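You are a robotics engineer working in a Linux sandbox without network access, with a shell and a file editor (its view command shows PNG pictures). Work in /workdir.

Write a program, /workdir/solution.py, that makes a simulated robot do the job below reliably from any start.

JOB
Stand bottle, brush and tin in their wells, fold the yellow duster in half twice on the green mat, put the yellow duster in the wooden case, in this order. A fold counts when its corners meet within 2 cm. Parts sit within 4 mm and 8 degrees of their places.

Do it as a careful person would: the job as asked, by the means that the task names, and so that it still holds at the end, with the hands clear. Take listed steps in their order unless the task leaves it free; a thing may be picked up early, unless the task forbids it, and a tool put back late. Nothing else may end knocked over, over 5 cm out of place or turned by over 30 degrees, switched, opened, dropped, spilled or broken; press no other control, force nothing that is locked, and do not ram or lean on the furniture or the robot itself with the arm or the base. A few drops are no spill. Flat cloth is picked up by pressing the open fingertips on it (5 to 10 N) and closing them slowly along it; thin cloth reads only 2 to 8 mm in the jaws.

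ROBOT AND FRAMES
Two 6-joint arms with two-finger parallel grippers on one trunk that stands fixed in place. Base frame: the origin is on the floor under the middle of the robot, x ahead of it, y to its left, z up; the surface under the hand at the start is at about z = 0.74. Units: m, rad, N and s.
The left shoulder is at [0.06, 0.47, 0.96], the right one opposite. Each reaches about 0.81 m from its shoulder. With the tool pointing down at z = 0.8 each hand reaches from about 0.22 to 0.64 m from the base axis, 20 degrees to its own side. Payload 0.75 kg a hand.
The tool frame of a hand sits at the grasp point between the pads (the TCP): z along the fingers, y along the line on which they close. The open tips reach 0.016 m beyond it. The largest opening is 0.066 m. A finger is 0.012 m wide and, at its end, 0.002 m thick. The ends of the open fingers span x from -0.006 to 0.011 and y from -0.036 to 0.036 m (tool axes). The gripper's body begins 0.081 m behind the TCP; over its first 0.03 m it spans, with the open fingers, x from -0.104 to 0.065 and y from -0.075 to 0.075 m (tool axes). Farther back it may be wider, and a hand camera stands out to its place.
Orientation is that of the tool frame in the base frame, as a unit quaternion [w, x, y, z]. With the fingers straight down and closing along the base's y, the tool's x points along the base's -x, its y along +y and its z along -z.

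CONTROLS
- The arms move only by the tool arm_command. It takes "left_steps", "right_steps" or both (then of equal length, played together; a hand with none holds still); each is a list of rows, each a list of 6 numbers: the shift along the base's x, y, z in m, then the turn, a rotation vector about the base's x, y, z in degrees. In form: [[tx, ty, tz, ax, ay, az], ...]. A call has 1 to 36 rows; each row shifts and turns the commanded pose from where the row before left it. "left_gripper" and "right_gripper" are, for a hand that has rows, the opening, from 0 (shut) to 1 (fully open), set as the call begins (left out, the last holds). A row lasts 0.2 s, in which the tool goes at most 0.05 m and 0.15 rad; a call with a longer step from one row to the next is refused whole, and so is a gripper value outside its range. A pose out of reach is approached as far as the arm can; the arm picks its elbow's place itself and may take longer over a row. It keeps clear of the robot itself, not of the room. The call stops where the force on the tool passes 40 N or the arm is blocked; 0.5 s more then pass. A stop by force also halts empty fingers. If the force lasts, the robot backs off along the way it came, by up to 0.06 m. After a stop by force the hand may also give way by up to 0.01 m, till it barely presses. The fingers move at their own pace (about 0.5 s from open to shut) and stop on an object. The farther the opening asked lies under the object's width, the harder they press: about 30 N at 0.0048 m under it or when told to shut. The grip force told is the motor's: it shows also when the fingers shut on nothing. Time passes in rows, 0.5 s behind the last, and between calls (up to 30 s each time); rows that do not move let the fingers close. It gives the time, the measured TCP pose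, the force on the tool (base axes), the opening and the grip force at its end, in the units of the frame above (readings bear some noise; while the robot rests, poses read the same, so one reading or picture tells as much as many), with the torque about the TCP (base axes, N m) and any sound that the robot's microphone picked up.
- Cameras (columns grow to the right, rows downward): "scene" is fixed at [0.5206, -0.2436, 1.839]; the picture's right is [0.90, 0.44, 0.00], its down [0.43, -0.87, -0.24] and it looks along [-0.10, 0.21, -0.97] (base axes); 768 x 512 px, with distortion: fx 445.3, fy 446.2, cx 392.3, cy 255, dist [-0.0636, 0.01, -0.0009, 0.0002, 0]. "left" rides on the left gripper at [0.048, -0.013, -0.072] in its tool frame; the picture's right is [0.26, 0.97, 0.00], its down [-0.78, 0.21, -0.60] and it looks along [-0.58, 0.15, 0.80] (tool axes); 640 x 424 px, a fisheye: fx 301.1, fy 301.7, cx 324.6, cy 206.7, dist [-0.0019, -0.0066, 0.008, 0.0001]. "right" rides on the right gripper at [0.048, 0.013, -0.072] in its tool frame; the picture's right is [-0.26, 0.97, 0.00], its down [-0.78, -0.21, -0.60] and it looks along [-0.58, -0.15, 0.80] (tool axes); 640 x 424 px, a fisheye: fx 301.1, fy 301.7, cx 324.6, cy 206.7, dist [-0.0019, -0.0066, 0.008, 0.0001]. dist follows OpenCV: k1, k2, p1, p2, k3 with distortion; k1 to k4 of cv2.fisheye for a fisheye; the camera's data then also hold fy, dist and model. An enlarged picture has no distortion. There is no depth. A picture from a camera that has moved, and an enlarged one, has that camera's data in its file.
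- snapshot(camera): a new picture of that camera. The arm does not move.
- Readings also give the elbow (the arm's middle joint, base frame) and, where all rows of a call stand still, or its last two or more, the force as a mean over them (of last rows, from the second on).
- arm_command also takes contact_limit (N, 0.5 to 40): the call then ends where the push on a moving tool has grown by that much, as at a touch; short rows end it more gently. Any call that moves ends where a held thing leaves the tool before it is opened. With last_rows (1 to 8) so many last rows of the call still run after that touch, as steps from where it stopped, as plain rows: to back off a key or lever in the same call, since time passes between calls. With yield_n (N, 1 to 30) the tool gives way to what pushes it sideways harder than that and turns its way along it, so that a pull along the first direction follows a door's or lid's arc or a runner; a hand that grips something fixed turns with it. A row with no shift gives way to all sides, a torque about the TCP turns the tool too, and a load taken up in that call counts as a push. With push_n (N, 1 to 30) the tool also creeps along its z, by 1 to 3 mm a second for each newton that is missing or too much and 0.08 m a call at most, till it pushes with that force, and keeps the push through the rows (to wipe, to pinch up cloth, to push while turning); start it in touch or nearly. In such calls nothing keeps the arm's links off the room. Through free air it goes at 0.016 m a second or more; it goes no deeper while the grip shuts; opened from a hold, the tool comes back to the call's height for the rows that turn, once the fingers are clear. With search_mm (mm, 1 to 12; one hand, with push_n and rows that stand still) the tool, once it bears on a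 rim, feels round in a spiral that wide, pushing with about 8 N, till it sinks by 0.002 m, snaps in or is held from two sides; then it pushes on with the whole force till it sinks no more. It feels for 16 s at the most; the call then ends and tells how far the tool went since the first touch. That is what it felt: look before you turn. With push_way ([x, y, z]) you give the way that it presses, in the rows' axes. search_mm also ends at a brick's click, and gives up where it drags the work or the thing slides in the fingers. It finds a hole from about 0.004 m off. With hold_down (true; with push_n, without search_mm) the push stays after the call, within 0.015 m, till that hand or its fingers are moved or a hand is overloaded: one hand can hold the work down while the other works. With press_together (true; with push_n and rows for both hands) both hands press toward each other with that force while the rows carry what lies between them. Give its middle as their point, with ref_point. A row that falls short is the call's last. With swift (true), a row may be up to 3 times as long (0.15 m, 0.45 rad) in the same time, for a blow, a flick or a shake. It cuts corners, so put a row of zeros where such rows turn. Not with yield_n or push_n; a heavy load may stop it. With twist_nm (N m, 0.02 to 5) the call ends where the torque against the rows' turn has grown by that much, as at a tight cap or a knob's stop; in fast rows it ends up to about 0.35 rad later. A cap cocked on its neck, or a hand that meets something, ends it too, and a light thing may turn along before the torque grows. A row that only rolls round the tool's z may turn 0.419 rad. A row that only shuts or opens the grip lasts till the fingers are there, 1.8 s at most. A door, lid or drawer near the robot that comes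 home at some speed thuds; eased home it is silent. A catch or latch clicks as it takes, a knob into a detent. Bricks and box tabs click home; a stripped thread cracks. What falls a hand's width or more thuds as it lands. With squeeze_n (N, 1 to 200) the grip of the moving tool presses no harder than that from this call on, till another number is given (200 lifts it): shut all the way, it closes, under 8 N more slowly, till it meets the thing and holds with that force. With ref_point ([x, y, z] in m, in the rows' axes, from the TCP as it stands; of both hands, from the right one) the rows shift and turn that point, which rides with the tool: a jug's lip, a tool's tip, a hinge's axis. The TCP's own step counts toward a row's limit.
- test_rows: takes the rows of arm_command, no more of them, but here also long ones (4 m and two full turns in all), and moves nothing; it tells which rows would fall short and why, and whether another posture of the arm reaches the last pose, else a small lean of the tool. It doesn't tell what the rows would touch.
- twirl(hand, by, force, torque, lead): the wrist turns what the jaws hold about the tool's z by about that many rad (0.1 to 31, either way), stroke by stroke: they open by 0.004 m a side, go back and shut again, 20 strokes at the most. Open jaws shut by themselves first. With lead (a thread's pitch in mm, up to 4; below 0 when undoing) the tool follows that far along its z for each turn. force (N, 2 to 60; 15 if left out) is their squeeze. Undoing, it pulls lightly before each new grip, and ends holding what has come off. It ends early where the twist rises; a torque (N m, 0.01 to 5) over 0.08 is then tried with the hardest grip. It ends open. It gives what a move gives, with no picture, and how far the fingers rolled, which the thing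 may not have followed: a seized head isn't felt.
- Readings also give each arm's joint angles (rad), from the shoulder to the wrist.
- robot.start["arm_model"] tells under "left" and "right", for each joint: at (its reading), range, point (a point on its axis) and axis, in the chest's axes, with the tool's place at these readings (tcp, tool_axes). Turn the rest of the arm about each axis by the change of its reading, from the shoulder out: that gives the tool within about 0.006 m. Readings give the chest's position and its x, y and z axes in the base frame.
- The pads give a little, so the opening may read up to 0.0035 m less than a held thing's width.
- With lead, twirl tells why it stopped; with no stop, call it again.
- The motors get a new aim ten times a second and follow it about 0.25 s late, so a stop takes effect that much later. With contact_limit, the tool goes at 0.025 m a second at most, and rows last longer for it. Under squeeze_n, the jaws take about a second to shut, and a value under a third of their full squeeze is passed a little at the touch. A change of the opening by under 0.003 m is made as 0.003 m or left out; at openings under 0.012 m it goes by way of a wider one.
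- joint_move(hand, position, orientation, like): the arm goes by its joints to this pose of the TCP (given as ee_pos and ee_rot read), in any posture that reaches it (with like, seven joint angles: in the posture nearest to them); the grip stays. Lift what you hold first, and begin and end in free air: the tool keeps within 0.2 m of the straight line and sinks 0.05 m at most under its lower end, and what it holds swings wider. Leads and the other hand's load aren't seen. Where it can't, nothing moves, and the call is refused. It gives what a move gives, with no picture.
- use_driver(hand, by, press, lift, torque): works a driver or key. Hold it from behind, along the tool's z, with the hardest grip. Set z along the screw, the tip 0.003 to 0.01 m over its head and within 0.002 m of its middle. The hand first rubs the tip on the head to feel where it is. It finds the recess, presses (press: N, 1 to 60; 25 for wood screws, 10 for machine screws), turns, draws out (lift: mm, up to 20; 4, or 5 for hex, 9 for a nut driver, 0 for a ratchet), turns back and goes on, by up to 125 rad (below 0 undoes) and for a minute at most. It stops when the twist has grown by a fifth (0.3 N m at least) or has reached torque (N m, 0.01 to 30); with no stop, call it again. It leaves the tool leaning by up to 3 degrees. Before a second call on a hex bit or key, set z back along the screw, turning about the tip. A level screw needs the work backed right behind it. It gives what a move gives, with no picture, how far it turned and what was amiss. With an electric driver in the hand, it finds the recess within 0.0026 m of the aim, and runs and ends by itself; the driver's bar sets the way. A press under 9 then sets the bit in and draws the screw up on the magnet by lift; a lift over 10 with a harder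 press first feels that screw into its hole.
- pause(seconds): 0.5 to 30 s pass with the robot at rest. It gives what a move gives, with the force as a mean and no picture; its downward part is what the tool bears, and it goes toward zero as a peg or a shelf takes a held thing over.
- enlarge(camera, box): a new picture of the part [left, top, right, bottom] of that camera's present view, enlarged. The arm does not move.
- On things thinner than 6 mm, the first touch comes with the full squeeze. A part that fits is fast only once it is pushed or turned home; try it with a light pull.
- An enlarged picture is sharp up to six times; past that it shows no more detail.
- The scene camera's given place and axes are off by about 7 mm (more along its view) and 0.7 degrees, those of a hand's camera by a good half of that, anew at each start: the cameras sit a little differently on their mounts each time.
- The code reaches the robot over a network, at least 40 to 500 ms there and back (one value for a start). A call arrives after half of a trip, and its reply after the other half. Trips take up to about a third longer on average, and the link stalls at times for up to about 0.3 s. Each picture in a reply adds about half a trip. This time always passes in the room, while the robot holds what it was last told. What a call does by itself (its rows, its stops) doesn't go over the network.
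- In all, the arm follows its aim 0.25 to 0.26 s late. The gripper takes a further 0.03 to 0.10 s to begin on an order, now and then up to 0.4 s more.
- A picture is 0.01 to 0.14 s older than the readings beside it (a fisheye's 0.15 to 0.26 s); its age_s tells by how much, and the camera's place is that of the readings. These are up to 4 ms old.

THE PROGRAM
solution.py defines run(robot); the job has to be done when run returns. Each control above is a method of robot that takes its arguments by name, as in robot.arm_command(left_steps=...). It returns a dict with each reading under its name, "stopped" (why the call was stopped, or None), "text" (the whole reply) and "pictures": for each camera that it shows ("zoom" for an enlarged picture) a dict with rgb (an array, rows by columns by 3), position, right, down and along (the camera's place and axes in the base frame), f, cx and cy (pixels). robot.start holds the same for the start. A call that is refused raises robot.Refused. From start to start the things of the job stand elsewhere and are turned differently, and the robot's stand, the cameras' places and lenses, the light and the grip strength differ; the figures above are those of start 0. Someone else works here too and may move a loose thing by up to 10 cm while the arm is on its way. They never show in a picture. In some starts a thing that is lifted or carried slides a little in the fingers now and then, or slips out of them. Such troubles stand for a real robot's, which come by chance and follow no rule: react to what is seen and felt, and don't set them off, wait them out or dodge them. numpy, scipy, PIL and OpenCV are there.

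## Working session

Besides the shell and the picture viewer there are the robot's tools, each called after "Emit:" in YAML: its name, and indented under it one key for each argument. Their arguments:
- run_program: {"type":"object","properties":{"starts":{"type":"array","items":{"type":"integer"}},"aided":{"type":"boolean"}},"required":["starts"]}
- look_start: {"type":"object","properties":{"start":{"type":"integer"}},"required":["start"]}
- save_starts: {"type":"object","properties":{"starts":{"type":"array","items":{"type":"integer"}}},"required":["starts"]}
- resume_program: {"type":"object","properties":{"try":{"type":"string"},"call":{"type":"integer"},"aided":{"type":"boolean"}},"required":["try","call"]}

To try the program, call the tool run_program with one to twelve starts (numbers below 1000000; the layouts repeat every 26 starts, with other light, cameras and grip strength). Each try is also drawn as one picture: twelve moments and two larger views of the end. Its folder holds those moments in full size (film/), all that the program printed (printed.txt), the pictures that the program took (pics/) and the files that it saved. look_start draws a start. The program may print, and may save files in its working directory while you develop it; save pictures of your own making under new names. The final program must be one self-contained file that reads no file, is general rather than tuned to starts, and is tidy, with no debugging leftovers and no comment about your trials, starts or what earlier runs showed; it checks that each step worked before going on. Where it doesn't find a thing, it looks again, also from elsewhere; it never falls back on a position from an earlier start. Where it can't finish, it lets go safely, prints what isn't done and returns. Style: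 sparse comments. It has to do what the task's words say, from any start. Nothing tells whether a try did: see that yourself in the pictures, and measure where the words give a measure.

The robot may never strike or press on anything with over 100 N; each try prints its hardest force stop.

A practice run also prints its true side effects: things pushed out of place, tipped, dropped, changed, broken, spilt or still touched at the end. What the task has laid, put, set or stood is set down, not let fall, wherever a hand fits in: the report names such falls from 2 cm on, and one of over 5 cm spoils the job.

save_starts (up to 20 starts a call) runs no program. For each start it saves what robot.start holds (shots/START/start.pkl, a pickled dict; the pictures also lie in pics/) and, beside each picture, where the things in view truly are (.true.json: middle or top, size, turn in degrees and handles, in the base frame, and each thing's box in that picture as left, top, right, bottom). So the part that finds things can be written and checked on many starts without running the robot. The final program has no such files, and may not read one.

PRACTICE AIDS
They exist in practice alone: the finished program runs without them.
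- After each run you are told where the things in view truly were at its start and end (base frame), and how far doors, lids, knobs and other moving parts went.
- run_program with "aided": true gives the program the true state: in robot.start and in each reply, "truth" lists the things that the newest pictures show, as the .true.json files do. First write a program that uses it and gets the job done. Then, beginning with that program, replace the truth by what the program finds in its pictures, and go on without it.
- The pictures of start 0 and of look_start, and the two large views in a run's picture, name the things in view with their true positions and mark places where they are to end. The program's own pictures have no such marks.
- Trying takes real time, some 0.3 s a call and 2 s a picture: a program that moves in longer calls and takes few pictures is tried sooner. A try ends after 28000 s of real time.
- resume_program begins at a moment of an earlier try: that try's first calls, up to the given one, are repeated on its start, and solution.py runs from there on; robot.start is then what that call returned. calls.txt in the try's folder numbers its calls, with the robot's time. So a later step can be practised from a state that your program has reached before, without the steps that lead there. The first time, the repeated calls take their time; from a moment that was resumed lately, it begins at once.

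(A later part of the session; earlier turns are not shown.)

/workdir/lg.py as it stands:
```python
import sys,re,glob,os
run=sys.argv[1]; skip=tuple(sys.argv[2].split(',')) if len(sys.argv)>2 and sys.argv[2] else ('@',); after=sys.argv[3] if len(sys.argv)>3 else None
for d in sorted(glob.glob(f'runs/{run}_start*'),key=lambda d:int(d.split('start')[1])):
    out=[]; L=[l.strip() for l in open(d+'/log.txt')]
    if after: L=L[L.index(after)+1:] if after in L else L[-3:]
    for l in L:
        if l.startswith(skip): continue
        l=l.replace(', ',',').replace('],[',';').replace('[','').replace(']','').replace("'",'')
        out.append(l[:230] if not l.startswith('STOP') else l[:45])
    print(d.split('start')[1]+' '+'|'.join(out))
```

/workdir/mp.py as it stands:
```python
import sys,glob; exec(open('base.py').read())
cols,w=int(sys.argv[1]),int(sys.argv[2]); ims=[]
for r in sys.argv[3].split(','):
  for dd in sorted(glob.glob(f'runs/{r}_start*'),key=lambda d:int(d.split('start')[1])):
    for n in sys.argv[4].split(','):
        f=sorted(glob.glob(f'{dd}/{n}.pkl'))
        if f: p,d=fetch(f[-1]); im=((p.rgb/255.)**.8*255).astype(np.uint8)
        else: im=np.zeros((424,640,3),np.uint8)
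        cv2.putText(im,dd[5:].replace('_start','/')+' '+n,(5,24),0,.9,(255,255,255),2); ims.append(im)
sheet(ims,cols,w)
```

Emit:
run_program:
  starts: [2,3,10,22,0,13,5,28,7,29,36,39]
  aided: true

```text
start 2: the program ran to its end; ended at 227 s after 163 calls; force stops 1, the hardest at 40 N; side effects: none; picture: runs/122_start2/film.png
truly, at the start (base frame, m): fluid bottle middle [0.62, 0.411, 0.782], turned -1.0 degrees; record brush middle [0.516, 0.405, 0.759], turned -2.0 degrees; putty tin middle [0.314, 0.382, 0.757], turned -145.0 degrees; yellow duster middle [0.555, -0.097, 0.74], its own corners [[0.384, 0.004, 0.741], [0.474, -0.271, 0.741], [0.717, -0.196, 0.741], [0.627, 0.078, 0.743]], 100% lying open; green mat top [0.435, 0.07, 0.74], turned 90.0 degrees; wooden case top [0.496, 0.21, 0.745], turned -90.0 degrees
truly, at the end (base frame, m): fluid bottle middle [0.621, 0.438, 0.782], turned -37.0 degrees; record brush middle [0.422, 0.641, 0.759], turned 0.0 degrees; putty tin middle [0.246, 0.419, 0.757], turned -34.0 degrees; yellow duster middle [0.353, 0.524, 0.752], its own corners [[0.415, 0.57, 0.746], [0.43, 0.56, 0.755], [0.424, 0.588, 0.749], [0.412, 0.581, 0.746]], 27% lying open; green mat top [0.435, 0.07, 0.74], turned 90.0 degrees; wooden case top [0.367, 0.521, 0.745], turned -90.0 degrees; wooden case middle [0.396, 0.521, 0.755], turned -90.0 degrees; scrap tray middle [0.49, -0.4, 0.752], turned -90.0 degrees

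start 3: the program ran to its end; ended at 227 s after 140 calls; force stops 0; side effects: none; picture: runs/122_start3/film.png
truly, at the start (base frame, m): fluid bottle middle [0.598, 0.371, 0.782], turned 158.0 degrees; record brush middle [0.685, 0.352, 0.759], turned 141.0 degrees; putty tin middle [0.308, 0.308, 0.757], turned 151.0 degrees; yellow duster middle [0.498, -0.175, 0.74], its own corners [[0.372, -0.02, 0.741], [0.362, -0.309, 0.741], [0.615, -0.323, 0.741], [0.625, -0.035, 0.743]], 100% lying open; green mat top [0.435, 0.02, 0.74], turned 90.0 degrees; wooden case top [0.496, 0.16, 0.745], turned -90.0 degrees
truly, at the end (base frame, m): fluid bottle middle [0.584, 0.502, 0.782], turned 37.0 degrees; record brush middle [0.685, 0.352, 0.759], turned 141.0 degrees; putty tin middle [0.271, 0.328, 0.757], turned -154.0 degrees; yellow duster middle [0.365, 0.47, 0.755], its own corners [[0.445, 0.389, 0.743], [0.415, 0.587, 0.751], [0.41, 0.595, 0.757], [0.433, 0.392, 0.741]], 38% lying open; green mat top [0.435, 0.02, 0.74], turned 90.0 degrees; wooden case top [0.366, 0.52, 0.745], turned -91.0 degrees; wooden case middle [0.395, 0.519, 0.755], turned -91.0 degrees; scrap tray middle [0.49, -0.45, 0.752], turned -90.0 degrees

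start 10: the program ran to its end; ended at 263 s after 179 calls; force stops 1, the hardest at 40 N; side effects: none; picture: runs/122_start10/film.png
truly, at the start (base frame, m): fluid bottle middle [0.644, 0.43, 0.782], turned 54.0 degrees; record brush middle [0.479, 0.422, 0.759], turned 15.0 degrees; putty tin middle [0.575, 0.385, 0.757], turned -39.0 degrees; yellow duster middle [0.55, -0.104, 0.74], its own corners [[0.44, 0.063, 0.741], [0.401, -0.224, 0.741], [0.651, -0.264, 0.741], [0.691, 0.022, 0.743]], 100% lying open; green mat top [0.435, 0.07, 0.74], turned 90.0 degrees; wooden case top [0.496, 0.21, 0.745], turned -90.0 degrees; wooden case middle [0.525, 0.21, 0.755], turned -90.0 degrees
truly, at the end (base frame, m): fluid bottle middle [0.644, 0.43, 0.782], turned 54.0 degrees; record brush middle [0.403, 0.651, 0.759], turned -20.0 degrees; putty tin middle [0.536, 0.634, 0.757], turned 163.0 degrees; yellow duster middle [0.366, 0.491, 0.756], its own corners [[0.416, 0.575, 0.749], [0.423, 0.571, 0.755], [0.416, 0.587, 0.755], [0.416, 0.372, 0.762]], 28% lying open; green mat top [0.435, 0.07, 0.74], turned 90.0 degrees; wooden case top [0.372, 0.514, 0.745], turned -92.0 degrees; wooden case middle [0.401, 0.513, 0.755], turned -92.0 degrees; scrap tray middle [0.49, -0.4, 0.752], turned -90.0 degrees

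start 22: the program ran to its end; ended at 246 s after 177 calls; force stops 0; side effects: none; picture: runs/122_start22/film.png
truly, at the start (base frame, m): fluid bottle middle [0.701, 0.239, 0.782], turned -169.0 degrees; record brush middle [0.372, 0.361, 0.759], turned 133.0 degrees; putty tin middle [0.455, 0.34, 0.757], turned 44.0 degrees; yellow duster middle [0.549, -0.145, 0.74], its own corners [[0.435, 0.018, 0.741], [0.403, -0.27, 0.741], [0.655, -0.303, 0.741], [0.686, -0.015, 0.743]], 100% lying open; green mat top [0.435, 0.02, 0.74], turned 90.0 degrees; wooden case top [0.496, 0.16, 0.745], turned -90.0 degrees; wooden case middle [0.525, 0.16, 0.755], turned -90.0 degrees
truly, at the end (base frame, m): fluid bottle middle [0.701, 0.239, 0.782], turned -169.0 degrees; record brush middle [0.255, 0.6, 0.759], turned -105.0 degrees; putty tin middle [0.367, 0.666, 0.757], turned 6.0 degrees; yellow duster middle [0.365, 0.476, 0.756], its own corners [[0.448, 0.392, 0.761], [0.422, 0.583, 0.76], [0.422, 0.579, 0.749], [0.435, 0.394, 0.759]], 36% lying open; wooden case top [0.375, 0.517, 0.745], turned -91.0 degrees; wooden case middle [0.404, 0.516, 0.755], turned -91.0 degrees; scrap tray middle [0.49, -0.45, 0.752], turned -90.0 degrees

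start 0: the program ran to its end; ended at 270 s after 166 calls; force stops 0; side effects: none; picture: runs/122_start0/film.png
truly, at the start (base frame, m): fluid bottle middle [0.514, 0.292, 0.782], turned -84.0 degrees; record brush middle [0.303, 0.301, 0.759], turned 68.0 degrees; putty tin middle [0.591, 0.306, 0.757], turned -131.0 degrees; yellow duster middle [0.525, -0.204, 0.74], its own corners [[0.407, -0.043, 0.741], [0.382, -0.331, 0.741], [0.634, -0.359, 0.741], [0.659, -0.071, 0.743]], 100% lying open; green mat top [0.435, -0.03, 0.74], turned 90.0 degrees; wooden case top [0.496, 0.11, 0.745], turned -90.0 degrees; wooden case middle [0.525, 0.11, 0.755], turned -90.0 degrees
truly, at the end (base frame, m): fluid bottle middle [0.465, 0.649, 0.782], turned 44.0 degrees; record brush middle [0.261, 0.329, 0.759], turned 99.0 degrees; putty tin middle [0.568, 0.529, 0.757], turned 92.0 degrees; yellow duster middle [0.343, 0.463, 0.757], its own corners [[0.404, 0.389, 0.741], [0.437, 0.46, 0.746], [0.411, 0.583, 0.746], [0.416, 0.41, 0.752]], 40% lying open; green mat top [0.435, -0.03, 0.74], turned 90.0 degrees; wooden case top [0.354, 0.53, 0.745], turned -91.0 degrees; wooden case middle [0.383, 0.529, 0.755], turned -91.0 degrees

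start 13: the program ran to its end; ended at 270 s after 141 calls; force stops 0; side effects: none; picture: runs/122_start13/film.png
truly, at the start (base frame, m): fluid bottle middle [0.661, 0.303, 0.782], turned -94.0 degrees; record brush middle [0.467, 0.367, 0.759], turned -27.0 degrees; putty tin middle [0.346, 0.286, 0.757], turned -169.0 degrees; yellow duster middle [0.499, -0.167, 0.74], its own corners [[0.367, -0.018, 0.741], [0.369, -0.307, 0.741], [0.622, -0.31, 0.741], [0.62, -0.021, 0.743]], 100% lying open; green mat top [0.435, 0.02, 0.74], turned 90.0 degrees; wooden case top [0.496, 0.16, 0.745], turned -90.0 degrees; wooden case middle [0.525, 0.16, 0.755], turned -90.0 degrees
truly, at the end (base frame, m): fluid bottle middle [0.661, 0.303, 0.782], turned -94.0 degrees; record brush middle [0.382, 0.662, 0.759], turned -21.0 degrees; putty tin middle [0.277, 0.325, 0.757], turned -54.0 degrees; yellow duster middle [0.374, 0.469, 0.757], its own corners [[0.442, 0.388, 0.757], [0.423, 0.59, 0.753], [0.415, 0.594, 0.75], [0.438, 0.39, 0.742]], 35% lying open; green mat top [0.435, 0.02, 0.74], turned 90.0 degrees; wooden case top [0.372, 0.516, 0.745], turned -92.0 degrees; wooden case middle [0.401, 0.515, 0.755], turned -92.0 degrees; scrap tray middle [0.49, -0.45, 0.752], turned -90.0 degrees

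start 5: the program ran to its end; ended at 290 s after 166 calls; force stops 1, the hardest at 40 N; side effects: none; picture: runs/122_start5/film.png
truly, at the start (base frame, m): fluid bottle middle [0.699, 0.239, 0.782], turned 128.0 degrees; record brush middle [0.219, 0.2, 0.759], turned -72.0 degrees; putty tin middle [0.565, 0.284, 0.757], turned -22.0 degrees; yellow duster middle [0.568, -0.205, 0.74], its own corners [[0.402, -0.096, 0.741], [0.479, -0.374, 0.741], [0.725, -0.312, 0.741], [0.648, -0.034, 0.743]], 100% lying open; green mat top [0.435, -0.03, 0.74], turned 90.0 degrees; wooden case top [0.496, 0.11, 0.745], turned -90.0 degrees; wooden case middle [0.525, 0.11, 0.755], turned -90.0 degrees
truly, at the end (base frame, m): fluid bottle middle [0.699, 0.239, 0.782], turned 128.0 degrees; record brush middle [0.219, 0.2, 0.759], turned -72.0 degrees; putty tin middle [0.518, 0.643, 0.757], turned 176.0 degrees; yellow duster middle [0.379, 0.458, 0.757], its own corners [[0.466, 0.384, 0.744], [0.4, 0.597, 0.757], [0.416, 0.578, 0.747], [0.443, 0.38, 0.741]], 38% lying open; green mat top [0.435, -0.03, 0.74], turned 90.0 degrees; wooden case top [0.374, 0.52, 0.745], turned -91.0 degrees; wooden case middle [0.403, 0.52, 0.755], turned -91.0 degrees

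start 28: the program ran to its end; ended at 247 s after 183 calls; force stops 1, the hardest at 40 N; side effects: none; picture: runs/122_start28/film.png
truly, at the start (base frame, m): fluid bottle middle [0.62, 0.411, 0.782], turned -1.0 degrees; record brush middle [0.516, 0.405, 0.759], turned -2.0 degrees; putty tin middle [0.314, 0.382, 0.757], turned -145.0 degrees; yellow duster middle [0.555, -0.097, 0.74], its own corners [[0.384, 0.004, 0.741], [0.474, -0.27, 0.741], [0.717, -0.196, 0.741], [0.627, 0.078, 0.743]], 100% lying open; green mat top [0.435, 0.07, 0.74], turned 90.0 degrees; wooden case top [0.496, 0.21, 0.745], turned -90.0 degrees; wooden case middle [0.525, 0.21, 0.755], turned -90.0 degrees
truly, at the end (base frame, m): fluid bottle middle [0.619, 0.439, 0.782], turned -38.0 degrees; record brush middle [0.419, 0.642, 0.759], turned 0.0 degrees; putty tin middle [0.245, 0.421, 0.757], turned -29.0 degrees; yellow duster middle [0.37, 0.477, 0.756], its own corners [[0.448, 0.401, 0.759], [0.41, 0.6, 0.747], [0.403, 0.609, 0.747], [0.44, 0.402, 0.753]], 37% lying open; green mat top [0.435, 0.07, 0.74], turned 90.0 degrees; wooden case top [0.366, 0.522, 0.745], turned -90.0 degrees; wooden case middle [0.395, 0.522, 0.755], turned -90.0 degrees; scrap tray middle [0.49, -0.4, 0.752], turned -90.0 degrees

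start 7: the program ran to its end; ended at 260 s after 190 calls; force stops 3, the hardest at 40 N; side effects: none; picture: runs/122_start7/film.png
truly, at the start (base frame, m): fluid bottle middle [0.598, 0.258, 0.782], turned -57.0 degrees; record brush middle [0.428, 0.308, 0.759], turned -35.0 degrees; putty tin middle [0.57, 0.319, 0.757], turned -83.0 degrees; yellow duster middle [0.516, -0.206, 0.74], its own corners [[0.422, -0.03, 0.741], [0.356, -0.311, 0.741], [0.602, -0.375, 0.741], [0.668, -0.093, 0.743]], 100% lying open; green mat top [0.435, -0.03, 0.74], turned 90.0 degrees; wooden case top [0.496, 0.11, 0.745], turned -90.0 degrees; wooden case middle [0.525, 0.11, 0.755], turned -90.0 degrees
truly, at the end (base frame, m): fluid bottle middle [0.583, 0.488, 0.782], turned 90.0 degrees; record brush middle [0.319, 0.646, 0.759], turned -2.0 degrees; putty tin middle [0.522, 0.645, 0.757], turned 134.0 degrees; yellow duster middle [0.371, 0.508, 0.749], its own corners [[0.433, 0.547, 0.746], [0.424, 0.604, 0.753], [0.413, 0.604, 0.755], [0.423, 0.546, 0.746]], 33% lying open; green mat top [0.435, -0.03, 0.74], turned 90.0 degrees; wooden case top [0.364, 0.524, 0.745], turned -92.0 degrees; wooden case middle [0.393, 0.524, 0.755], turned -92.0 degrees

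start 29: the program ran to its end; ended at 257 s after 177 calls; force stops 1, the hardest at 40 N; side effects: none; picture: runs/122_start29/film.png
truly, at the start (base frame, m): fluid bottle middle [0.598, 0.371, 0.782], turned 158.0 degrees; record brush middle [0.685, 0.352, 0.759], turned 141.0 degrees; putty tin middle [0.308, 0.308, 0.757], turned 151.0 degrees; yellow duster middle [0.498, -0.175, 0.74], its own corners [[0.372, -0.02, 0.741], [0.362, -0.309, 0.741], [0.615, -0.323, 0.741], [0.625, -0.035, 0.743]], 100% lying open; green mat top [0.435, 0.02, 0.74], turned 90.0 degrees; wooden case top [0.496, 0.16, 0.745], turned -90.0 degrees
truly, at the end (base frame, m): fluid bottle middle [0.584, 0.508, 0.782], turned 33.0 degrees; record brush middle [0.685, 0.352, 0.759], turned 141.0 degrees; putty tin middle [0.274, 0.325, 0.757], turned -163.0 degrees; yellow duster middle [0.357, 0.473, 0.756], its own corners [[0.454, 0.397, 0.761], [0.406, 0.59, 0.755], [0.392, 0.592, 0.761], [0.428, 0.397, 0.743]], 37% lying open; green mat top [0.435, 0.02, 0.74], turned 90.0 degrees; wooden case top [0.366, 0.52, 0.745], turned -90.0 degrees; wooden case middle [0.395, 0.52, 0.755], turned -90.0 degrees; scrap tray middle [0.49, -0.45, 0.752], turned -90.0 degrees

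start 36: the program ran to its end; ended at 233 s after 139 calls; force stops 1, the hardest at 40 N; side effects: none; picture: runs/122_start36/film.png
truly, at the start (base frame, m): fluid bottle middle [0.644, 0.43, 0.782], turned 54.0 degrees; record brush middle [0.479, 0.422, 0.759], turned 15.0 degrees; putty tin middle [0.575, 0.385, 0.757], turned -39.0 degrees; yellow duster middle [0.55, -0.104, 0.74], its own corners [[0.44, 0.063, 0.741], [0.401, -0.224, 0.741], [0.651, -0.264, 0.741], [0.691, 0.022, 0.743]], 100% lying open; green mat top [0.435, 0.07, 0.74], turned 90.0 degrees; wooden case top [0.496, 0.21, 0.745], turned -90.0 degrees; wooden case middle [0.525, 0.21, 0.755], turned -90.0 degrees
truly, at the end (base frame, m): fluid bottle middle [0.644, 0.43, 0.782], turned 54.0 degrees; record brush middle [0.403, 0.651, 0.759], turned -20.0 degrees; putty tin middle [0.535, 0.636, 0.757], turned 162.0 degrees; yellow duster middle [0.36, 0.522, 0.751], its own corners [[0.417, 0.582, 0.755], [0.428, 0.579, 0.755], [0.416, 0.592, 0.76], [0.422, 0.573, 0.746]], 26% lying open; green mat top [0.435, 0.07, 0.74], turned 90.0 degrees; wooden case top [0.373, 0.515, 0.745], turned -91.0 degrees; wooden case middle [0.402, 0.514, 0.755], turned -91.0 degrees; scrap tray middle [0.49, -0.4, 0.752], turned -90.0 degrees

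start 39: the program ran to its end; ended at 275 s after 215 calls; force stops 2, the hardest at 40 N; side effects: none; picture: runs/122_start39/film.png
truly, at the start (base frame, m): fluid bottle middle [0.661, 0.303, 0.782], turned -94.0 degrees; record brush middle [0.467, 0.367, 0.759], turned -27.0 degrees; putty tin middle [0.346, 0.286, 0.757], turned -169.0 degrees; yellow duster middle [0.499, -0.167, 0.74], its own corners [[0.367, -0.018, 0.741], [0.369, -0.307, 0.741], [0.622, -0.31, 0.741], [0.62, -0.021, 0.743]], 100% lying open; green mat top [0.435, 0.02, 0.74], turned 90.0 degrees; wooden case top [0.496, 0.16, 0.745], turned -90.0 degrees; wooden case middle [0.525, 0.16, 0.755], turned -90.0 degrees
truly, at the end (base frame, m): fluid bottle middle [0.661, 0.303, 0.782], turned -94.0 degrees; record brush middle [0.385, 0.663, 0.759], turned -22.0 degrees; putty tin middle [0.28, 0.321, 0.757], turned -60.0 degrees; yellow duster middle [0.368, 0.483, 0.754], its own corners [[0.454, 0.406, 0.773], [0.431, 0.584, 0.75], [0.431, 0.584, 0.751], [0.439, 0.405, 0.771]], 37% lying open; green mat top [0.435, 0.02, 0.74], turned 90.0 degrees; wooden case top [0.372, 0.517, 0.745], turned -91.0 degrees; wooden case middle [0.401, 0.516, 0.755], turned -91.0 degrees; scrap tray middle [0.49, -0.45, 0.752], turned -90.0 degrees
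```

```bash
cd /workdir; ls runs | tail -1; python3 lg.py 122 wall,case,off,moved,land,astride,scoop,STOP,below,own,h1,up2,out,pin,blunt,G,F,turned,held,stair,dep,e2,in,tip
```

```text
122_start7
0 V 0|at 23,3;22,4|e1 12,-3,9;9,8,4|shift -14,7 -15,8|iron 5,-12,0;0,16,3;0,16,4 max 28/29|sw -14,-17 -1,-11;0,-14;1,-17;0,-1|fix 11,-19,0;9,7,6;12,6,6 max 26/27|sw -15,-8 -2,-4;0,-7;0,-7;0,-1|fix 12,-23,0;13,2,5;16,1,4 max 26/26|MAT 12,-23,0;13,4,2;16,4,2 max 27/27|shut 7.7 15,-20,1;15,4,0;20,2,0 max 25/26|up3 0.06 1,8,28,1|CASE -12,-21,-11;20,50,-6;-9,173,-6 max 194/194
2 V 0|at 27,-3;24,0|e1 9,-10,2;8,1,4|shift -13,9 -15,9|iron 0,0,1;10,-5,11;1,9,12 max 17/17|MAT -1,-1,1;11,-5,9;2,9,12 max 17/17|shut 1.3 0,1,1;13,-4,7;11,2,7 max 14/16|shut 4.9 -1,-3,0;16,-9,8;14,-6,19 max 18/25|up3 0.00 24,21,35,21|CASE 3,-11,0;18,-21,9;12,7,3 max 29/29
3 V 1|at 26,-2;23,-2|e1 5,0,6;1,10,5|shift -8,4 -8,4|iron 2,-2,1;-3,-3,11;-11,-4,11 max 13/17|MAT 3,-3,1;-3,-3,9;-11,-4,9 max 14/16|shut 3.3 5,-2,3;-2,-2,12;-7,1,20 max 13/21|up3 0.41 4,28,50,1|CASE 12,-3,2;-22,195,10;-27,202,16 max 209/209
5 V 0|at 25,-3;22,3|e1 12,-2,18;-5,13,1|shift -10,5 -11,5|iron 22,-10,10;-4,9,13;-17,0,5 max 41/41|sw 8,-22 0,0;-1,-3;-2,-18;0,0|fix 22,-10,10;-2,6,13;-6,-14,6 max 29/29|sw 10,-12 0,-7;-2,-15;-2,-19;0,0|fix 27,-16,7;7,-6,15;6,-28,6 max 31/32|MAT 27,-17,9;6,-1,14;5,-26,7 max 32/33|shut 3.2 29,-8,7;4,-6,27;11,-18,7 max 30/32|up3 0.34 9,56,35,1|CASE 23,4,3;-46,216,16;-30,198,6 max 223/223
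7 V 0|at 27,-6;24,8|e1 10,-16,20;8,4,5|shift -4,2 -4,2|iron -2,1,0;10,15,8;1,10,7 max 18/20|MAT -2,1,0;8,15,8;0,10,7 max 17/19|shut 2.0 0,-1,1;9,7,15;-1,6,19 max 12/20|shut 2.0 2,-5,1;11,5,16;4,5,19 max 13/20|shut 6.8 2,-6,0;15,6,9;10,7,10 max 17/20|up3 0.00 19,35,39,21|CASE 10,1,0;0,58,7;-11,58,9 max 60/61
10 V 0|at 22,-6;22,4|e1 -3,-11,6;5,4,3|shift -8,5 -7,6|iron -10,5,5;3,-2,8;0,-4,8 max 15/15|sw -1,9 0,4;0,7;1,9;0,2|fix -11,7,5;0,1,11;-4,3,9 max 13/14|MAT -11,9,4;-1,3,9;-7,8,7 max 14/15|shut 2.9 -10,5,2;-2,0,12;-10,5,19 max 11/22|up3 0.62 5,11,61,1|shut 8.0 -5,1,5;1,-3,13;-5,8,17 max 13/20|up3 0.47 37,39,51,1|CASE -4,203,-13;3,199,-7;-4,215,-7 max 215/215
13 V 1|at 25,0;23,-2|e1 3,-12,5;9,9,1|shift -4,3 -3,2|iron -12,4,1;2,5,8;-5,7,4 max 14/15|MAT -13,4,1;1,5,10;-7,10,3 max 14/16|shut 5.0 -10,3,1;4,0,10;-9,3,11 max 14/17|up3 0.37 4,37,39,1|CASE 4,-2,15;-20,200,11;-28,203,8 max 208/208
22 V 1|at 26,-2;26,-1|e1 6,-2,7;-1,11,4|shift -1,1 -2,1|iron 9,1,1;5,14,18;2,6,4 max 15/24|sw -6,-7 1,0;-1,-7;-1,-7;0,0|fix 9,2,1;9,9,18;6,0,5 max 12/22|MAT 9,1,1;9,9,19;6,2,5 max 12/23|shut 1.6 9,0,1;11,3,16;10,0,6 max 11/20|shut 6.1 10,1,0;15,2,15;15,-5,3 max 16/21|up3 0.37 2,37,24,1|CASE 13,-2,2;-17,189,1;-17,185,-10 max 193/193
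28 V 1|at 24,-1;23,4|e1 10,-8,1;2,5,3|shift -13,7 -13,7|iron -5,2,0;9,-3,4;5,-3,6 max 15/15|sw -4,9 0,5;0,9;1,9;-1,4|fix -5,3,0;6,2,6;3,2,7 max 11/13|MAT -4,3,0;6,2,5;2,5,6 max 10/11|shut 1.8 -3,4,3;1,1,22;-5,3,27 max 6/28|shut 3.0 -3,4,2;0,-2,23;-11,0,27 max 11/29|up3 0.01 1,48,52,1|CASE 8,-1,6;-32,198,-6;-39,207,-6 max 213/213
29 V 1|at 27,1;22,-2|e1 5,-7,2;3,3,5|shift -10,6 -10,6|iron 12,-2,2;1,-12,17;-2,-21,7 max 23/24|sw 15,7 1,5;3,6;3,10;1,3|fix 10,-1,2;1,-9,14;-5,-16,9 max 21/22|MAT 10,-1,1;1,-8,13;-5,-16,8 max 21/22|shut 2.0 14,0,1;4,-25,14;-12,-28,24 max 38/45|shut 2.3 16,0,1;7,-10,15;-4,-11,20 max 22/29|up3 0.41 1,44,49,1|CASE 26,0,18;-23,193,12;-37,195,18 max 205/205
36 V 0|at 24,-5;21,7|e1 -9,-15,9;4,-1,2|shift -12,6 -11,7|iron -5,10,5;6,4,4;-1,3,5 max 12/12|MAT -5,10,3;6,4,5;-2,6,6 max 12/12|shut 6.2 3,-7,11;10,-9,13;-3,9,25 max 22/27|up3 0.00 29,30,51,21|CASE -5,9,9;6,6,9;-6,19,14 max 20/24
39 V 1|at 24,-5;22,3|e1 3,-1,7;2,13,5|shift -10,6 -12,6|iron 13,-3,4;1,6,9;-2,-2,6 max 15/16|sw 2,-8 1,0;0,-1;1,-3;0,1|fix 14,-3,5;3,5,10;1,-4,6 max 15/15|sw 2,-5 0,0;-2,-2;0,-3;0,0|fix 14,-3,5;3,3,12;3,-6,5 max 15/15|MAT 15,-4,2;3,5,10;3,-5,5 max 16/17|shut 1.9 16,-2,4;1,3,16;5,2,14 max 16/19|shut 4.0 16,-2,1;3,-1,16;2,-1,18 max 16/22|up3 0.61 2,44,47,1|shut 2.1 17,-3,1;3,-1,13;4,0,15 max 18/20|up3 0.48 2,38,42,1|CASE 15,1,2;-11,179,-21;-11,179,-20 max 179/181
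```

```bash
cd /workdir && for r in $(seq -w 066 092); do n=$(grep -l CASE runs/${r}_start*/log.txt 2>/dev/null | wc -l); [ $n -gt 0 ] && { echo "== $r: $(grep -A1 'def stow' $(ls runs/${r}_start*/solution.py | head -1) | tr '\n' ' ' | cut -c1-170)"; for f in runs/${r}_start*/log.txt; do echo -n "$(echo $f | sed 's/.*start//;s/\/.*//'):$(grep -E '^(V |MAT|pat|0 |shut|CASE)' $f | sed -E 's/^V (.).*/V\1/; s/^(MAT|pat|0) .*max ([0-9]+).*/\2/; s/^shut.*max ([0-9]+).*/s\1/; s/^CASE.*max ([0-9]+).*/>\1/' | tr '\n' ' ')| "; done; echo; }; done
```

```text
== 070:     def stow(self, edge, s, case):         """Pinch the middle of the folded edge and draw the duster over the wall into the case.""" 
10:214 V2 s200 >142 | 2:| 3:204 V1 s200 >129 | 
== 074:     def stow(self, edge, s, case):         """Pinch the middle of the folded edge and draw the duster over the wall into the case.""" 
0:31 V1 s30 >29 | 10:26 V2 s23 >22 | 13:30 V2 s37 >47 | 22:31 V0 s30 >31 | 28:46 V0 s47 >57 | 3:25 V1 s25 >21 | 
== 075:     def stow(self, edge, s, case):         """Pinch the middle of the folded edge and draw the duster over the wall into the case.""" 
3:V1 19 s13 >14 | 
== 076:     def stow(self, edge, s, case):         """Pinch the middle of the folded edge and draw the duster over the wall into the case.""" 
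0:V0 39 s39 >45 | 10:V2 33 s32 >34 | 13:V1 29 s28 >30 | 16:V3 | 18:V0 | 2:V0 41 s43 >47 | 22:V3 38 s41 >44 | 5:V1 35 s37 >36 | 
== 079:     def stow(self, edge, s, case):         """Pinch the middle of the folded edge and draw the duster over the wall into the case.""" 
0:V0 10 s11 >28 | 10:V0 23 s28 >63 | 13:V1 | 2:V0 15 s16 >34 | 22:V1 9 s12 >26 | 28:V1 25 s22 >41 | 3:V1 22 s22 >34 | 5:V0 37 s37 >33 | 
== 081:     def stow(self, edge, s, case):         """Pinch the middle of the folded edge and draw the duster over the wall into the case.""" 
0:V1 31 s30 >30 | 10:V2 31 s30 >38 | 13:V2 5 s5 >8 | 2:V0 9 s10 >21 | 22:V0 16 s15 >9 | 28:V1 34 s34 >32 | 3:V1 12 s17 >45 | 5:V0 14 s13 >22 | 7:V2 | 
== 082:     def stow(self, edge, s, case):         """Pinch the middle of the folded edge and draw the duster over the wall into the case.""" 
0:V0 9 s11 >28 | 10:V0 17 s14 >15 | 13:V1 23 s20 >27 | 2:V0 31 s30 >44 | 22:V1 18 s16 >19 | 28:V1 20 s20 >30 | 29:V1 14 s16 >30 | 3:V1 30 s30 >35 | 5:V0 28 s30 >50 | 7:V0 17 s17 >14 | 
== 089:     def stow(self, edge, s, case):         """Pinch the middle of the folded edge and draw the duster over the wall into the case.""" 
2:31 s29 >32 | 
== 090:     def stow(self, edge, s, case):         """Pinch the middle of the folded edge and draw the duster over the wall into the case.""" 
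0:9 s12 >17 | 
== 091:     def stow(self, k, yaw, case):         """Pinch the folded side and draw the duster over the wall into the case.""" 
0:V0 20 s18 >42 | 10:V0 37 s41 >47 | 13:V1 20 s21 >32 | 2:V0 15 s27 >51 | 22:V1 18 s18 >40 | 28:V1 33 s37 >48 | 29:V1 18 s16 >23 | 3:V1 21 s27 >36 | 36:V0 21 s22 >39 | 39:V1 24 s25 >35 | 5:V0 16 s21 >21 | 7:V0 20 s30 >40 | 
== 092:     def stow(self, k, yaw, case, aside=0.055, depth=0.026, tilt=0.17):         """Pinch the open side and draw the duster over the wall into the case.""" 
29:18 s24 >18 | 
```

```bash
cd /workdir && python3 mp.py 6 315 122 up3
```

```text
(no output)
```

View /workdir/v/a.png

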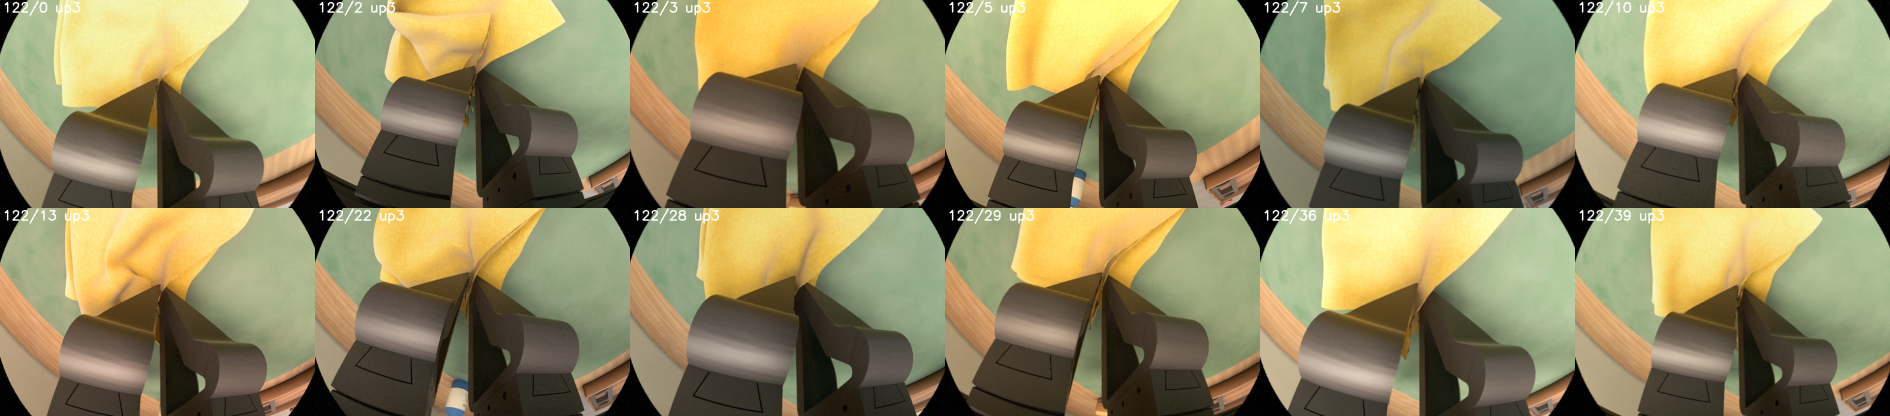

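```bash
cd /workdir && for r in $(seq -w 030 069); do n=$(grep -l -i -E 'case.*max|stow' runs/${r}_start*/log.txt 2>/dev/null | wc -l); [ $n -gt 0 ] && { echo "== $r: $(grep -A1 'def stow' $(ls runs/${r}_start*/solution.py | head -1) | tr '\n' ' ' | cut -c1-170)"; for f in runs/${r}_start*/log.txt; do echo "$(echo $f | sed 's/.*start//;s/\/.*//'):$(grep -E 'max' $f | tail -4| sed 's/, /,/g;s/\],\[/;/g;s/[][]//g' | tr '\n' '|' | cut -c1-250)"; done; }; done; grep -A22 'def stow' old/f_cloth_057.py | grep -v '#dev'
```

```text
== 030: 
10:FOLD1 w 0.0198,0.0198 492,120,744;278,-59,741;270,-75,741;479,125,741 top 0.757 open 0.54 AD 14 BC 18 max 295|FOLD2 w 0.0656,0.0198 481,123,744;272,-65,741;275,-80,741;477,124,741 top 0.757 open 0.53 AD 5 BC 15 max 289|
13:FOLD1 w 0.0204,0.0202 501,129,753;286,-45,743;276,-60,741;491,135,741 top 0.757 open 0.54 AD 17 BC 18 max 294|FOLD2 w 0.0659,0.0202 450,127,744;488,119,754;336,79,741;491,125,741 top 0.768 open 0.34 AD 41 BC 158 max 162|
2:FOLD1 w 0.0196,0.0196 492,135,745;286,-54,742;273,-51,741;487,144,741 top 0.761 open 0.52 AD 11 BC 13 max 290|FOLD2 w 0.0657,0.0196 467,138,741;516,121,741;456,130,747;480,139,741 top 0.781 open 0.28 AD 13 BC 61 max 61|CASE w 0.06,0.0196 353,343,746;
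22:FOLD1 w 0.0198,0.0196 521,118,746;313,-64,743;300,-70,741;515,123,741 top 0.757 open 0.53 AD 9 BC 14 max 290|FOLD2 w 0.066,0.0196 510,125,744;525,114,749;389,99,741;511,120,741 top 0.778 open 0.35 AD 6 BC 137 max 137|
28:FOLD1 w 0.0198,0.0202 519,114,743;308,-74,745;298,-71,741;519,116,741 top 0.756 open 0.55 AD 3 BC 11 max 289|FOLD2 w 0.0659,0.0202 487,111,741;526,111,742;496,103,744;512,109,741 top 0.782 open 0.28 AD 25 BC 31 max 39|CASE w 0.0595,0.0202 441,149,741
29:FOLD1 w 0.0205,0.0198 487,125,748;289,-72,744;276,-71,741;482,132,741 top 0.756 open 0.55 AD 11 BC 13 max 289|FOLD2 w 0.066,0.0198 465,123,741;490,136,758;470,130,753;474,124,741 top 0.776 open 0.29 AD 9 BC 21 max 33|CASE w 0.03,0.0198 391,393,748;36
3:FOLD1 w 0.0198,0.0205 526,127,750;306,-1,748;267,-15,741;512,138,741 top 0.756 open 0.55 AD 20 BC 42 max 296|FOLD2 w 0.066,0.0205 495,131,741;532,117,745;509,144,745;504,134,741 top 0.782 open 0.29 AD 9 BC 35 max 40|CASE w 0.0297,0.0205 379,389,756;3
34:FOLD1 w 0.02,0.0203 525,109,765;319,-49,745;298,-64,741;514,128,741 top 0.765 open 0.55 AD 33 BC 26 max 289|FOLD2 w 0.0655,0.0203 516,113,758;468,25,743;511,106,749;505,122,741 top 0.775 open 0.29 AD 22 BC 92 max 104|
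36:FOLD1 w 0.0195,0.0199 481,120,742;272,-60,742;268,-66,741;483,128,741 top 0.758 open 0.54 AD 8 BC 7 max 290|FOLD2 w 0.0659,0.0199 436,119,741;511,115,770;392,17,754;475,117,741 top 0.771 open 0.31 AD 39 BC 155 max 155|
39:FOLD1 w 0.0202,0.0197 499,127,744;285,-57,744;276,-67,741;487,131,741 top 0.756 open 0.53 AD 13 BC 14 max 296|FOLD2 w 0.0659,0.0197 465,128,741;505,122,756;354,91,741;485,123,741 top 0.766 open 0.34 AD 21 BC 155 max 155|
48:FOLD1 w 0.0196,0.0202 497,113,742;277,-63,743;272,-74,741;484,122,741 top 0.762 open 0.52 AD 16 BC 12 max 293|FOLD2 w 0.0661,0.0202 479,128,741;485,92,778;353,85,741;479,119,741 top 0.778 open 0.35 AD 9 BC 137 max 137|
8:FOLD1 w 0.0205,0.0197 497,129,742;290,-55,743;280,-61,741;492,135,741 top 0.757 open 0.53 AD 8 BC 12 max 289|FOLD2 w 0.066,0.0197 476,131,741;518,72,743;352,95,741;490,130,741 top 0.773 open 0.35 AD 14 BC 168 max 168|
== 031: 
10:FOLD1 w 0.0202,0.0198 476,116,745;271,-73,744;268,-75,741;483,118,741 top 0.759 open 0.53 AD 8 BC 5 max 289|FOLD2 w 0.0659,0.0659 474,118,744;473,107,754;333,65,741;483,118,741 top 0.768 open 0.37 AD 9 BC 147 max 159|
13:FOLD1 w 0.0197,0.0197 495,129,743;283,-54,741;275,-67,741;485,132,741 top 0.757 open 0.54 AD 11 BC 15 max 295|FOLD2 w 0.0655,0.0659 500,137,742;493,122,757;483,106,764;485,132,741 top 0.764 open 0.29 AD 16 BC 20 max 42|CASE w 0.0401,0.0659 390,421,76
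2:FOLD1 w 0.0196,0.0198 492,150,744;279,-28,743;272,-27,741;498,152,741 top 0.759 open 0.53 AD 7 BC 7 max 288|FOLD2 w 0.0657,0.0655 489,152,743;465,135,758;368,111,743;497,152,741 top 0.774 open 0.35 AD 8 BC 101 max 135|
22:FOLD1 w 0.0204,0.0196 517,111,743;301,-60,751;294,-59,741;527,111,741 top 0.76 open 0.53 AD 10 BC 12 max 288|FOLD2 w 0.066,0.0657 522,116,742;525,91,750;510,86,748;532,114,741 top 0.776 open 0.29 AD 10 BC 16 max 36|CASE w 0.0404,0.0657 378,407,773;38
28:FOLD1 w 0.0198,0.0202 493,126,746;291,-65,744;280,-63,741;498,127,741 top 0.758 open 0.54 AD 7 BC 12 max 289|FOLD2 w 0.0659,0.0659 500,135,744;503,112,754;348,86,741;495,125,741 top 0.777 open 0.38 AD 12 BC 158 max 160|
29:FOLD1 w 0.0195,0.0205 519,134,743;276,-7,751;263,-8,741;512,140,741 top 0.756 open 0.55 AD 9 BC 16 max 293|FOLD2 w 0.066,0.066 512,192,741;521,190,753;346,140,741;506,192,741 top 0.77 open 0.39 AD 6 BC 182 max 182|
3:FOLD1 w 0.0198,0.0201 475,150,752;433,162,742;489,-10,741;472,136,761 top 0.803 open 0.32 AD 17 BC 181 max 181|FOLD2 w 0.066,0.066 506,191,741;432,175,742;488,-10,741;506,158,756 top 0.788 open 0.34 AD 36 BC 193 max 202|
34:FOLD1 w 0.0196,0.0198 519,88,758;297,-58,742;287,-52,741;536,94,741 top 0.76 open 0.54 AD 25 BC 12 max 289|FOLD2 w 0.0659,0.0655 511,96,741;558,88,753;534,110,744;534,95,741 top 0.774 open 0.28 AD 23 BC 34 max 49|CASE w 0.0401,0.0655 473,215,746;370,
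36:FOLD1 w 0.0199,0.0203 469,119,745;271,-72,744;266,-75,741;477,122,741 top 0.759 open 0.53 AD 9 BC 7 max 289|FOLD2 w 0.0659,0.0659 468,124,744;481,101,753;303,28,741;477,122,741 top 0.773 open 0.38 AD 10 BC 193 max 198|
39:FOLD1 w 0.0195,0.0195 500,147,744;268,-11,745;264,-19,741;500,147,741 top 0.758 open 0.53 AD 3 BC 10 max 289|FOLD2 w 0.0657,0.0655 493,154,742;525,144,751;509,136,759;499,146,741 top 0.771 open 0.29 AD 10 BC 20 max 35|CASE w 0.0403,0.0655 370,404,746
48:FOLD1 w 0.0202,0.0202 469,122,743;275,-71,746;276,-74,741;486,124,741 top 0.76 open 0.52 AD 17 BC 6 max 289|FOLD2 w 0.0659,0.0661 469,128,741;478,112,759;468,99,748;486,124,741 top 0.767 open 0.28 AD 17 BC 20 max 32|CASE w 0.0403,0.0661 267,512,802;3
8:FOLD1 w 0.0197,0.0201 546,103,744;305,-40,743;293,-42,741;539,110,741 top 0.756 open 0.54 AD 10 BC 12 max 292|FOLD2 w 0.0657,0.0658 517,114,742;570,108,750;523,89,746;537,104,741 top 0.773 open 0.3 AD 22 BC 51 max 54|
== 036: 
10:e2 -18,13,34;-23,15,22;-5,-2,0 max 27/41|up -8,16,29;-10,24,18;-3,3,0 max 26/34|in -3,26,13;-13,36,6;-5,6,1 max 38/39|CASE -3,26,13;-13,36,7;-5,6,1 max 38/39|
13:e2 -17,21,37;-28,10,21;-2,2,2 max 30/46|up 22,23,19;-32,21,21;1,1,1 max 54/54|in -63,-49,3;-110,-17,0;26,15,3 max 140/140|CASE -67,-47,2;-111,-18,2;26,15,3 max 141/141|
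2:e2 -6,5,25;-48,6,12;0,-12,0 max 51/53|up 11,6,15;-16,47,7;-10,-3,0 max 50/51|in 2,19,14;-46,26,8;-6,-6,0 max 53/53|CASE 3,18,13;-46,26,9;-6,-6,0 max 53/54|
22:
28:e2 -13,3,26;-40,0,28;-7,-7,0 max 40/49|up 23,24,2;17,38,13;-9,1,0 max 45/47|in 22,91,8;1,96,6;-3,0,1 max 96/96|CASE 19,91,7;-1,96,6;-3,0,1 max 96/96|
29:
3:e2 -271,-25,7;-289,-3,0;9,7,1 max 299/299|up -158,199,8;-162,233,0;3,12,1 max 284/284|in -107,63,-25;-119,88,-10;-7,3,-8 max 148/148|CASE -112,60,-21;-121,87,-8;-8,2,-7 max 149/149|
34:e2 17,5,7;1,31,25;-11,-4,1 max 36/44|up 23,-12,0;25,12,19;-14,6,0 max 41/44|in 4,-7,0;-23,-9,24;-6,-9,0 max 27/36|CASE 5,-9,0;-22,-10,24;-5,-10,0 max 27/36|
36:e2 -4,-9,18;-174,132,0;-122,13,0 max 221/221|up 5,23,7;22,218,43;-57,116,0 max 219/223|in 15,51,12;-131,181,13;-77,67,-8 max 223/224|CASE 15,55,20;-140,184,23;-79,65,-3 max 231/232|
39:e2 11,-2,12;-33,17,10;-21,-13,0 max 49/49|up 34,5,2;-5,43,13;-21,6,0 max 55/56|in 7,8,2;-51,12,16;1,9,1 max 58/60|CASE 7,8,2;-50,12,15;1,8,1 max 57/59|
48:e2 -17,16,31;-38,24,21;-7,-11,0 max 47/51|up 23,21,6;16,52,29;-13,2,0 max 58/65|in 3,78,9;-31,81,21;-9,-2,0 max 87/89|CASE 2,78,7;-31,80,19;-9,-2,0 max 86/88|
8:e2 -54,-67,12;55,-83,0;-10,-15,0 max 110/111|up -73,-23,12;-18,-81,1;-16,-6,0 max 83/83|in 55,-74,3;90,-87,2;17,-36,1 max 125/125|CASE 55,-74,0;89,-86,2;17,-36,0 max 124/124|
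== 037: 
10:e2 -8,5,24;-14,10,18;-1,4,1 max 17/26|sw -9,-12,0;-9,-10,2;-1,4,1 max 18/18|up -7,-8,3;-11,-1,6;-1,6,1 max 15/15|CASE 4,11,10;0,26,6;7,17,0 max 26/27|
13:e2 -49,21,35;-210,-21,-1;-9,-6,1 max 211/211|sw -32,17,25;-210,-21,0;-10,-10,1 max 211/211|up -30,10,20;-190,12,0;-12,-10,0 max 190/190|CASE -17,21,13;-140,30,21;-5,4,2 max 143/145|
2:e2 9,-10,31;-11,-13,15;-1,-18,0 max 21/34|sw 17,-20,20;-10,-19,10;-1,-18,0 max 26/33|up 20,-24,0;-15,-22,4;-2,-17,0 max 35/35|CASE 24,-23,0;-13,-22,2;1,-13,0 max 36/37|
22:e2 -34,13,4;-255,-16,9;-6,6,1 max 256/256|sw -34,13,4;-255,-16,9;-6,6,1 max 256/256|up -21,29,1;-232,32,0;-9,4,1 max 234/234|CASE -36,14,14;-151,-29,16;-16,-3,1 max 154/155|
28:e2 -11,1,30;-40,2,12;-9,-10,0 max 40/41|sw 13,-35,17;-14,-26,11;-9,-10,1 max 37/41|up 18,-33,12;-19,-17,9;-10,-10,1 max 40/40|CASE 20,-21,4;-22,-8,11;-8,-1,0 max 44/45|
29:e2 -4,10,26;-198,-3,0;15,5,1 max 214/214|sw -3,4,18;-198,-3,0;15,5,1 max 214/214|up -2,11,10;-184,39,0;18,6,0 max 205/205|CASE -4,16,17;-155,-5,0;16,13,1 max 172/172|
3:e2 -13,-23,11;-47,11,5;-19,-19,0 max 48/49|sw -12,-33,3;-43,-14,6;-20,-22,0 max 45/45|up -7,-19,4;-47,2,6;-18,-22,0 max 47/47|CASE 6,13,7;-31,35,7;-9,1,1 max 46/47|
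34:
36:e2 -5,15,32;-27,22,14;11,4,0 max 42/45|sw 8,2,21;-18,7,13;11,4,0 max 29/32|up 9,-1,16;-19,13,9;12,4,0 max 33/34|CASE 12,7,11;-10,24,8;9,6,0 max 28/28|
39:e2 -54,14,32;-211,-24,0;-14,4,11 max 213/213|sw -54,14,32;-211,-24,0;-14,4,11 max 213/213|up -31,30,11;-194,19,0;-2,24,11 max 195/195|CASE -16,58,9;-113,16,0;0,27,10 max 114/114|
48:e2 6,5,33;-23,-4,23;-5,-9,0 max 31/38|sw 10,-2,27;-20,-14,17;-5,-9,0 max 32/34|up 15,-5,18;-24,-11,9;-6,-7,0 max 39/40|CASE 25,3,11;-10,-2,14;-1,1,1 max 35/35|
8:
== 053:     def stow(self, corner, out, case):         """Take all four corners and draw the duster over the wall into the case.""" 
10:
2:up 2,23,6;-7,14,33;-12,38,52 max 40/66|in 46,4,-10;71,224,7;70,247,27 max 257/258|CASE 45,5,-9;60,225,7;60,247,23 max 254/255|HOME 39,-26,-4;146,33,-3;149,58,-3 max 160/160|
22:up 3,8,23;5,9,29;7,10,31 max 12/33|in -13,234,-17;-10,235,-10;-8,236,-6 max 236/236|CASE -17,232,-24;-24,237,-20;-26,239,-16 max 240/241|HOME 133,192,-15;130,200,-11;130,204,-6 max 242/242|
3:
== 056:     def stow(self, corner, out, case):         """Take all four corners and draw the duster over the wall into the case.""" 
3:pat 4,3,2;-3,4,15;-8,-1,13 max 13/17|up 6,0,2;0,1,19;-3,0,24 max 9/24|in 6,-1,2;0,1,19;-2,0,24 max 8/24|CASE 13,6,13;9,16,22;7,10,24 max 19/29|
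== 057:     def stow(self, corner, out, case):         """Take all four corners and draw the duster over the wall into the case.""" 
0:up 10,-4,47;5,0,20;3,-2,33 max 10/48|in 236,25,-4;235,37,-21;229,27,-18 max 237/238|free 237,19,-6;235,36,-19;228,36,-19 max 238/238|CASE 236,9,-14;236,39,-17;228,52,-20 max 240/240|
10:up 0,1,10;3,0,-1;6,4,7 max 7/11|in 1,1,10;3,0,0;6,4,8 max 7/10|free 8,4,12;10,10,3;13,8,5 max 15/16|CASE 20,3,5;26,24,0;31,28,0 max 42/42|
13:up -2,-5,37;6,0,45;4,-6,53 max 9/53|in 195,55,13;202,59,22;200,57,29 max 210/211|free 197,61,1;201,82,5;207,67,10 max 218/218|CASE 197,66,-2;206,81,-2;212,77,1 max 225/225|
14:
2:up 3,-18,2;-5,-10,17;0,2,29 max 20/34|in -6,-24,4;237,24,5;247,11,16 max 255/255|free -7,-24,4;235,25,6;246,16,5 max 256/256|CASE -7,-24,4;235,25,7;245,19,5 max 256/256|
22:up 4,7,2;-198,157,-36;-212,155,-36 max 263/266|in 5,7,4;-224,-46,-20;-240,-74,-20 max 258/259|free 11,3,19;-220,-50,-7;-235,-78,-7 max 260/261|CASE 23,4,9;-222,-72,0;-223,-95,-9 max 265/266|
3:up 8,-7,0;33,2,31;33,2,34 max 33/48|in -1,-47,0;255,-57,12;255,-57,15 max 261/261|free -1,-47,0;249,-51,7;257,-47,15 max 262/262|CASE 3,-49,0;224,-48,5;254,-62,5 max 261/261|
8:
    def stow(self, corner, out, case):
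        """Take all four corners and draw the duster over the wall into the case."""
        rig, arm, depth = self.rig, self.rig.left, 0.023
        axes = tool_axes(heading(-out))
        rig.travel({arm: arm.reach(corner - out * depth, axes) + UP * 0.05}, grips={arm: FULL_OPEN}, rest=1)
        seen = self.find_corner(arm, corner, out)
        point = (corner if seen is None else seen) - out * depth
        self.scoop({arm: arm.reach(point, axes, FULL_OPEN)}, 0.005)
        rig.lift([arm], 0.035, rest=1)
        way, middle = flat(case.yaw + EIGHTH), case @ [-0.04, 0, FLOOR]
        route = [(middle + way * ahead + UP * high) for ahead, high in
                 [(-0.2, 0.05), (-0.08, 0.06), (0.02, 0.055), (0.075, 0.03), (0.078, 0.008)]]
        arm.follow([arm.reach(p, tool_axes(heading(-way))) for p in route], 0.015, rest=1)
        arm.grip(0.03, 4)
        arm.follow([arm.aim + UP * 0.02, arm.aim + UP * 0.07], 0.01)
        self.pat(at_height(route[-1] + way * depth, TABLE + FLOOR), way)
```

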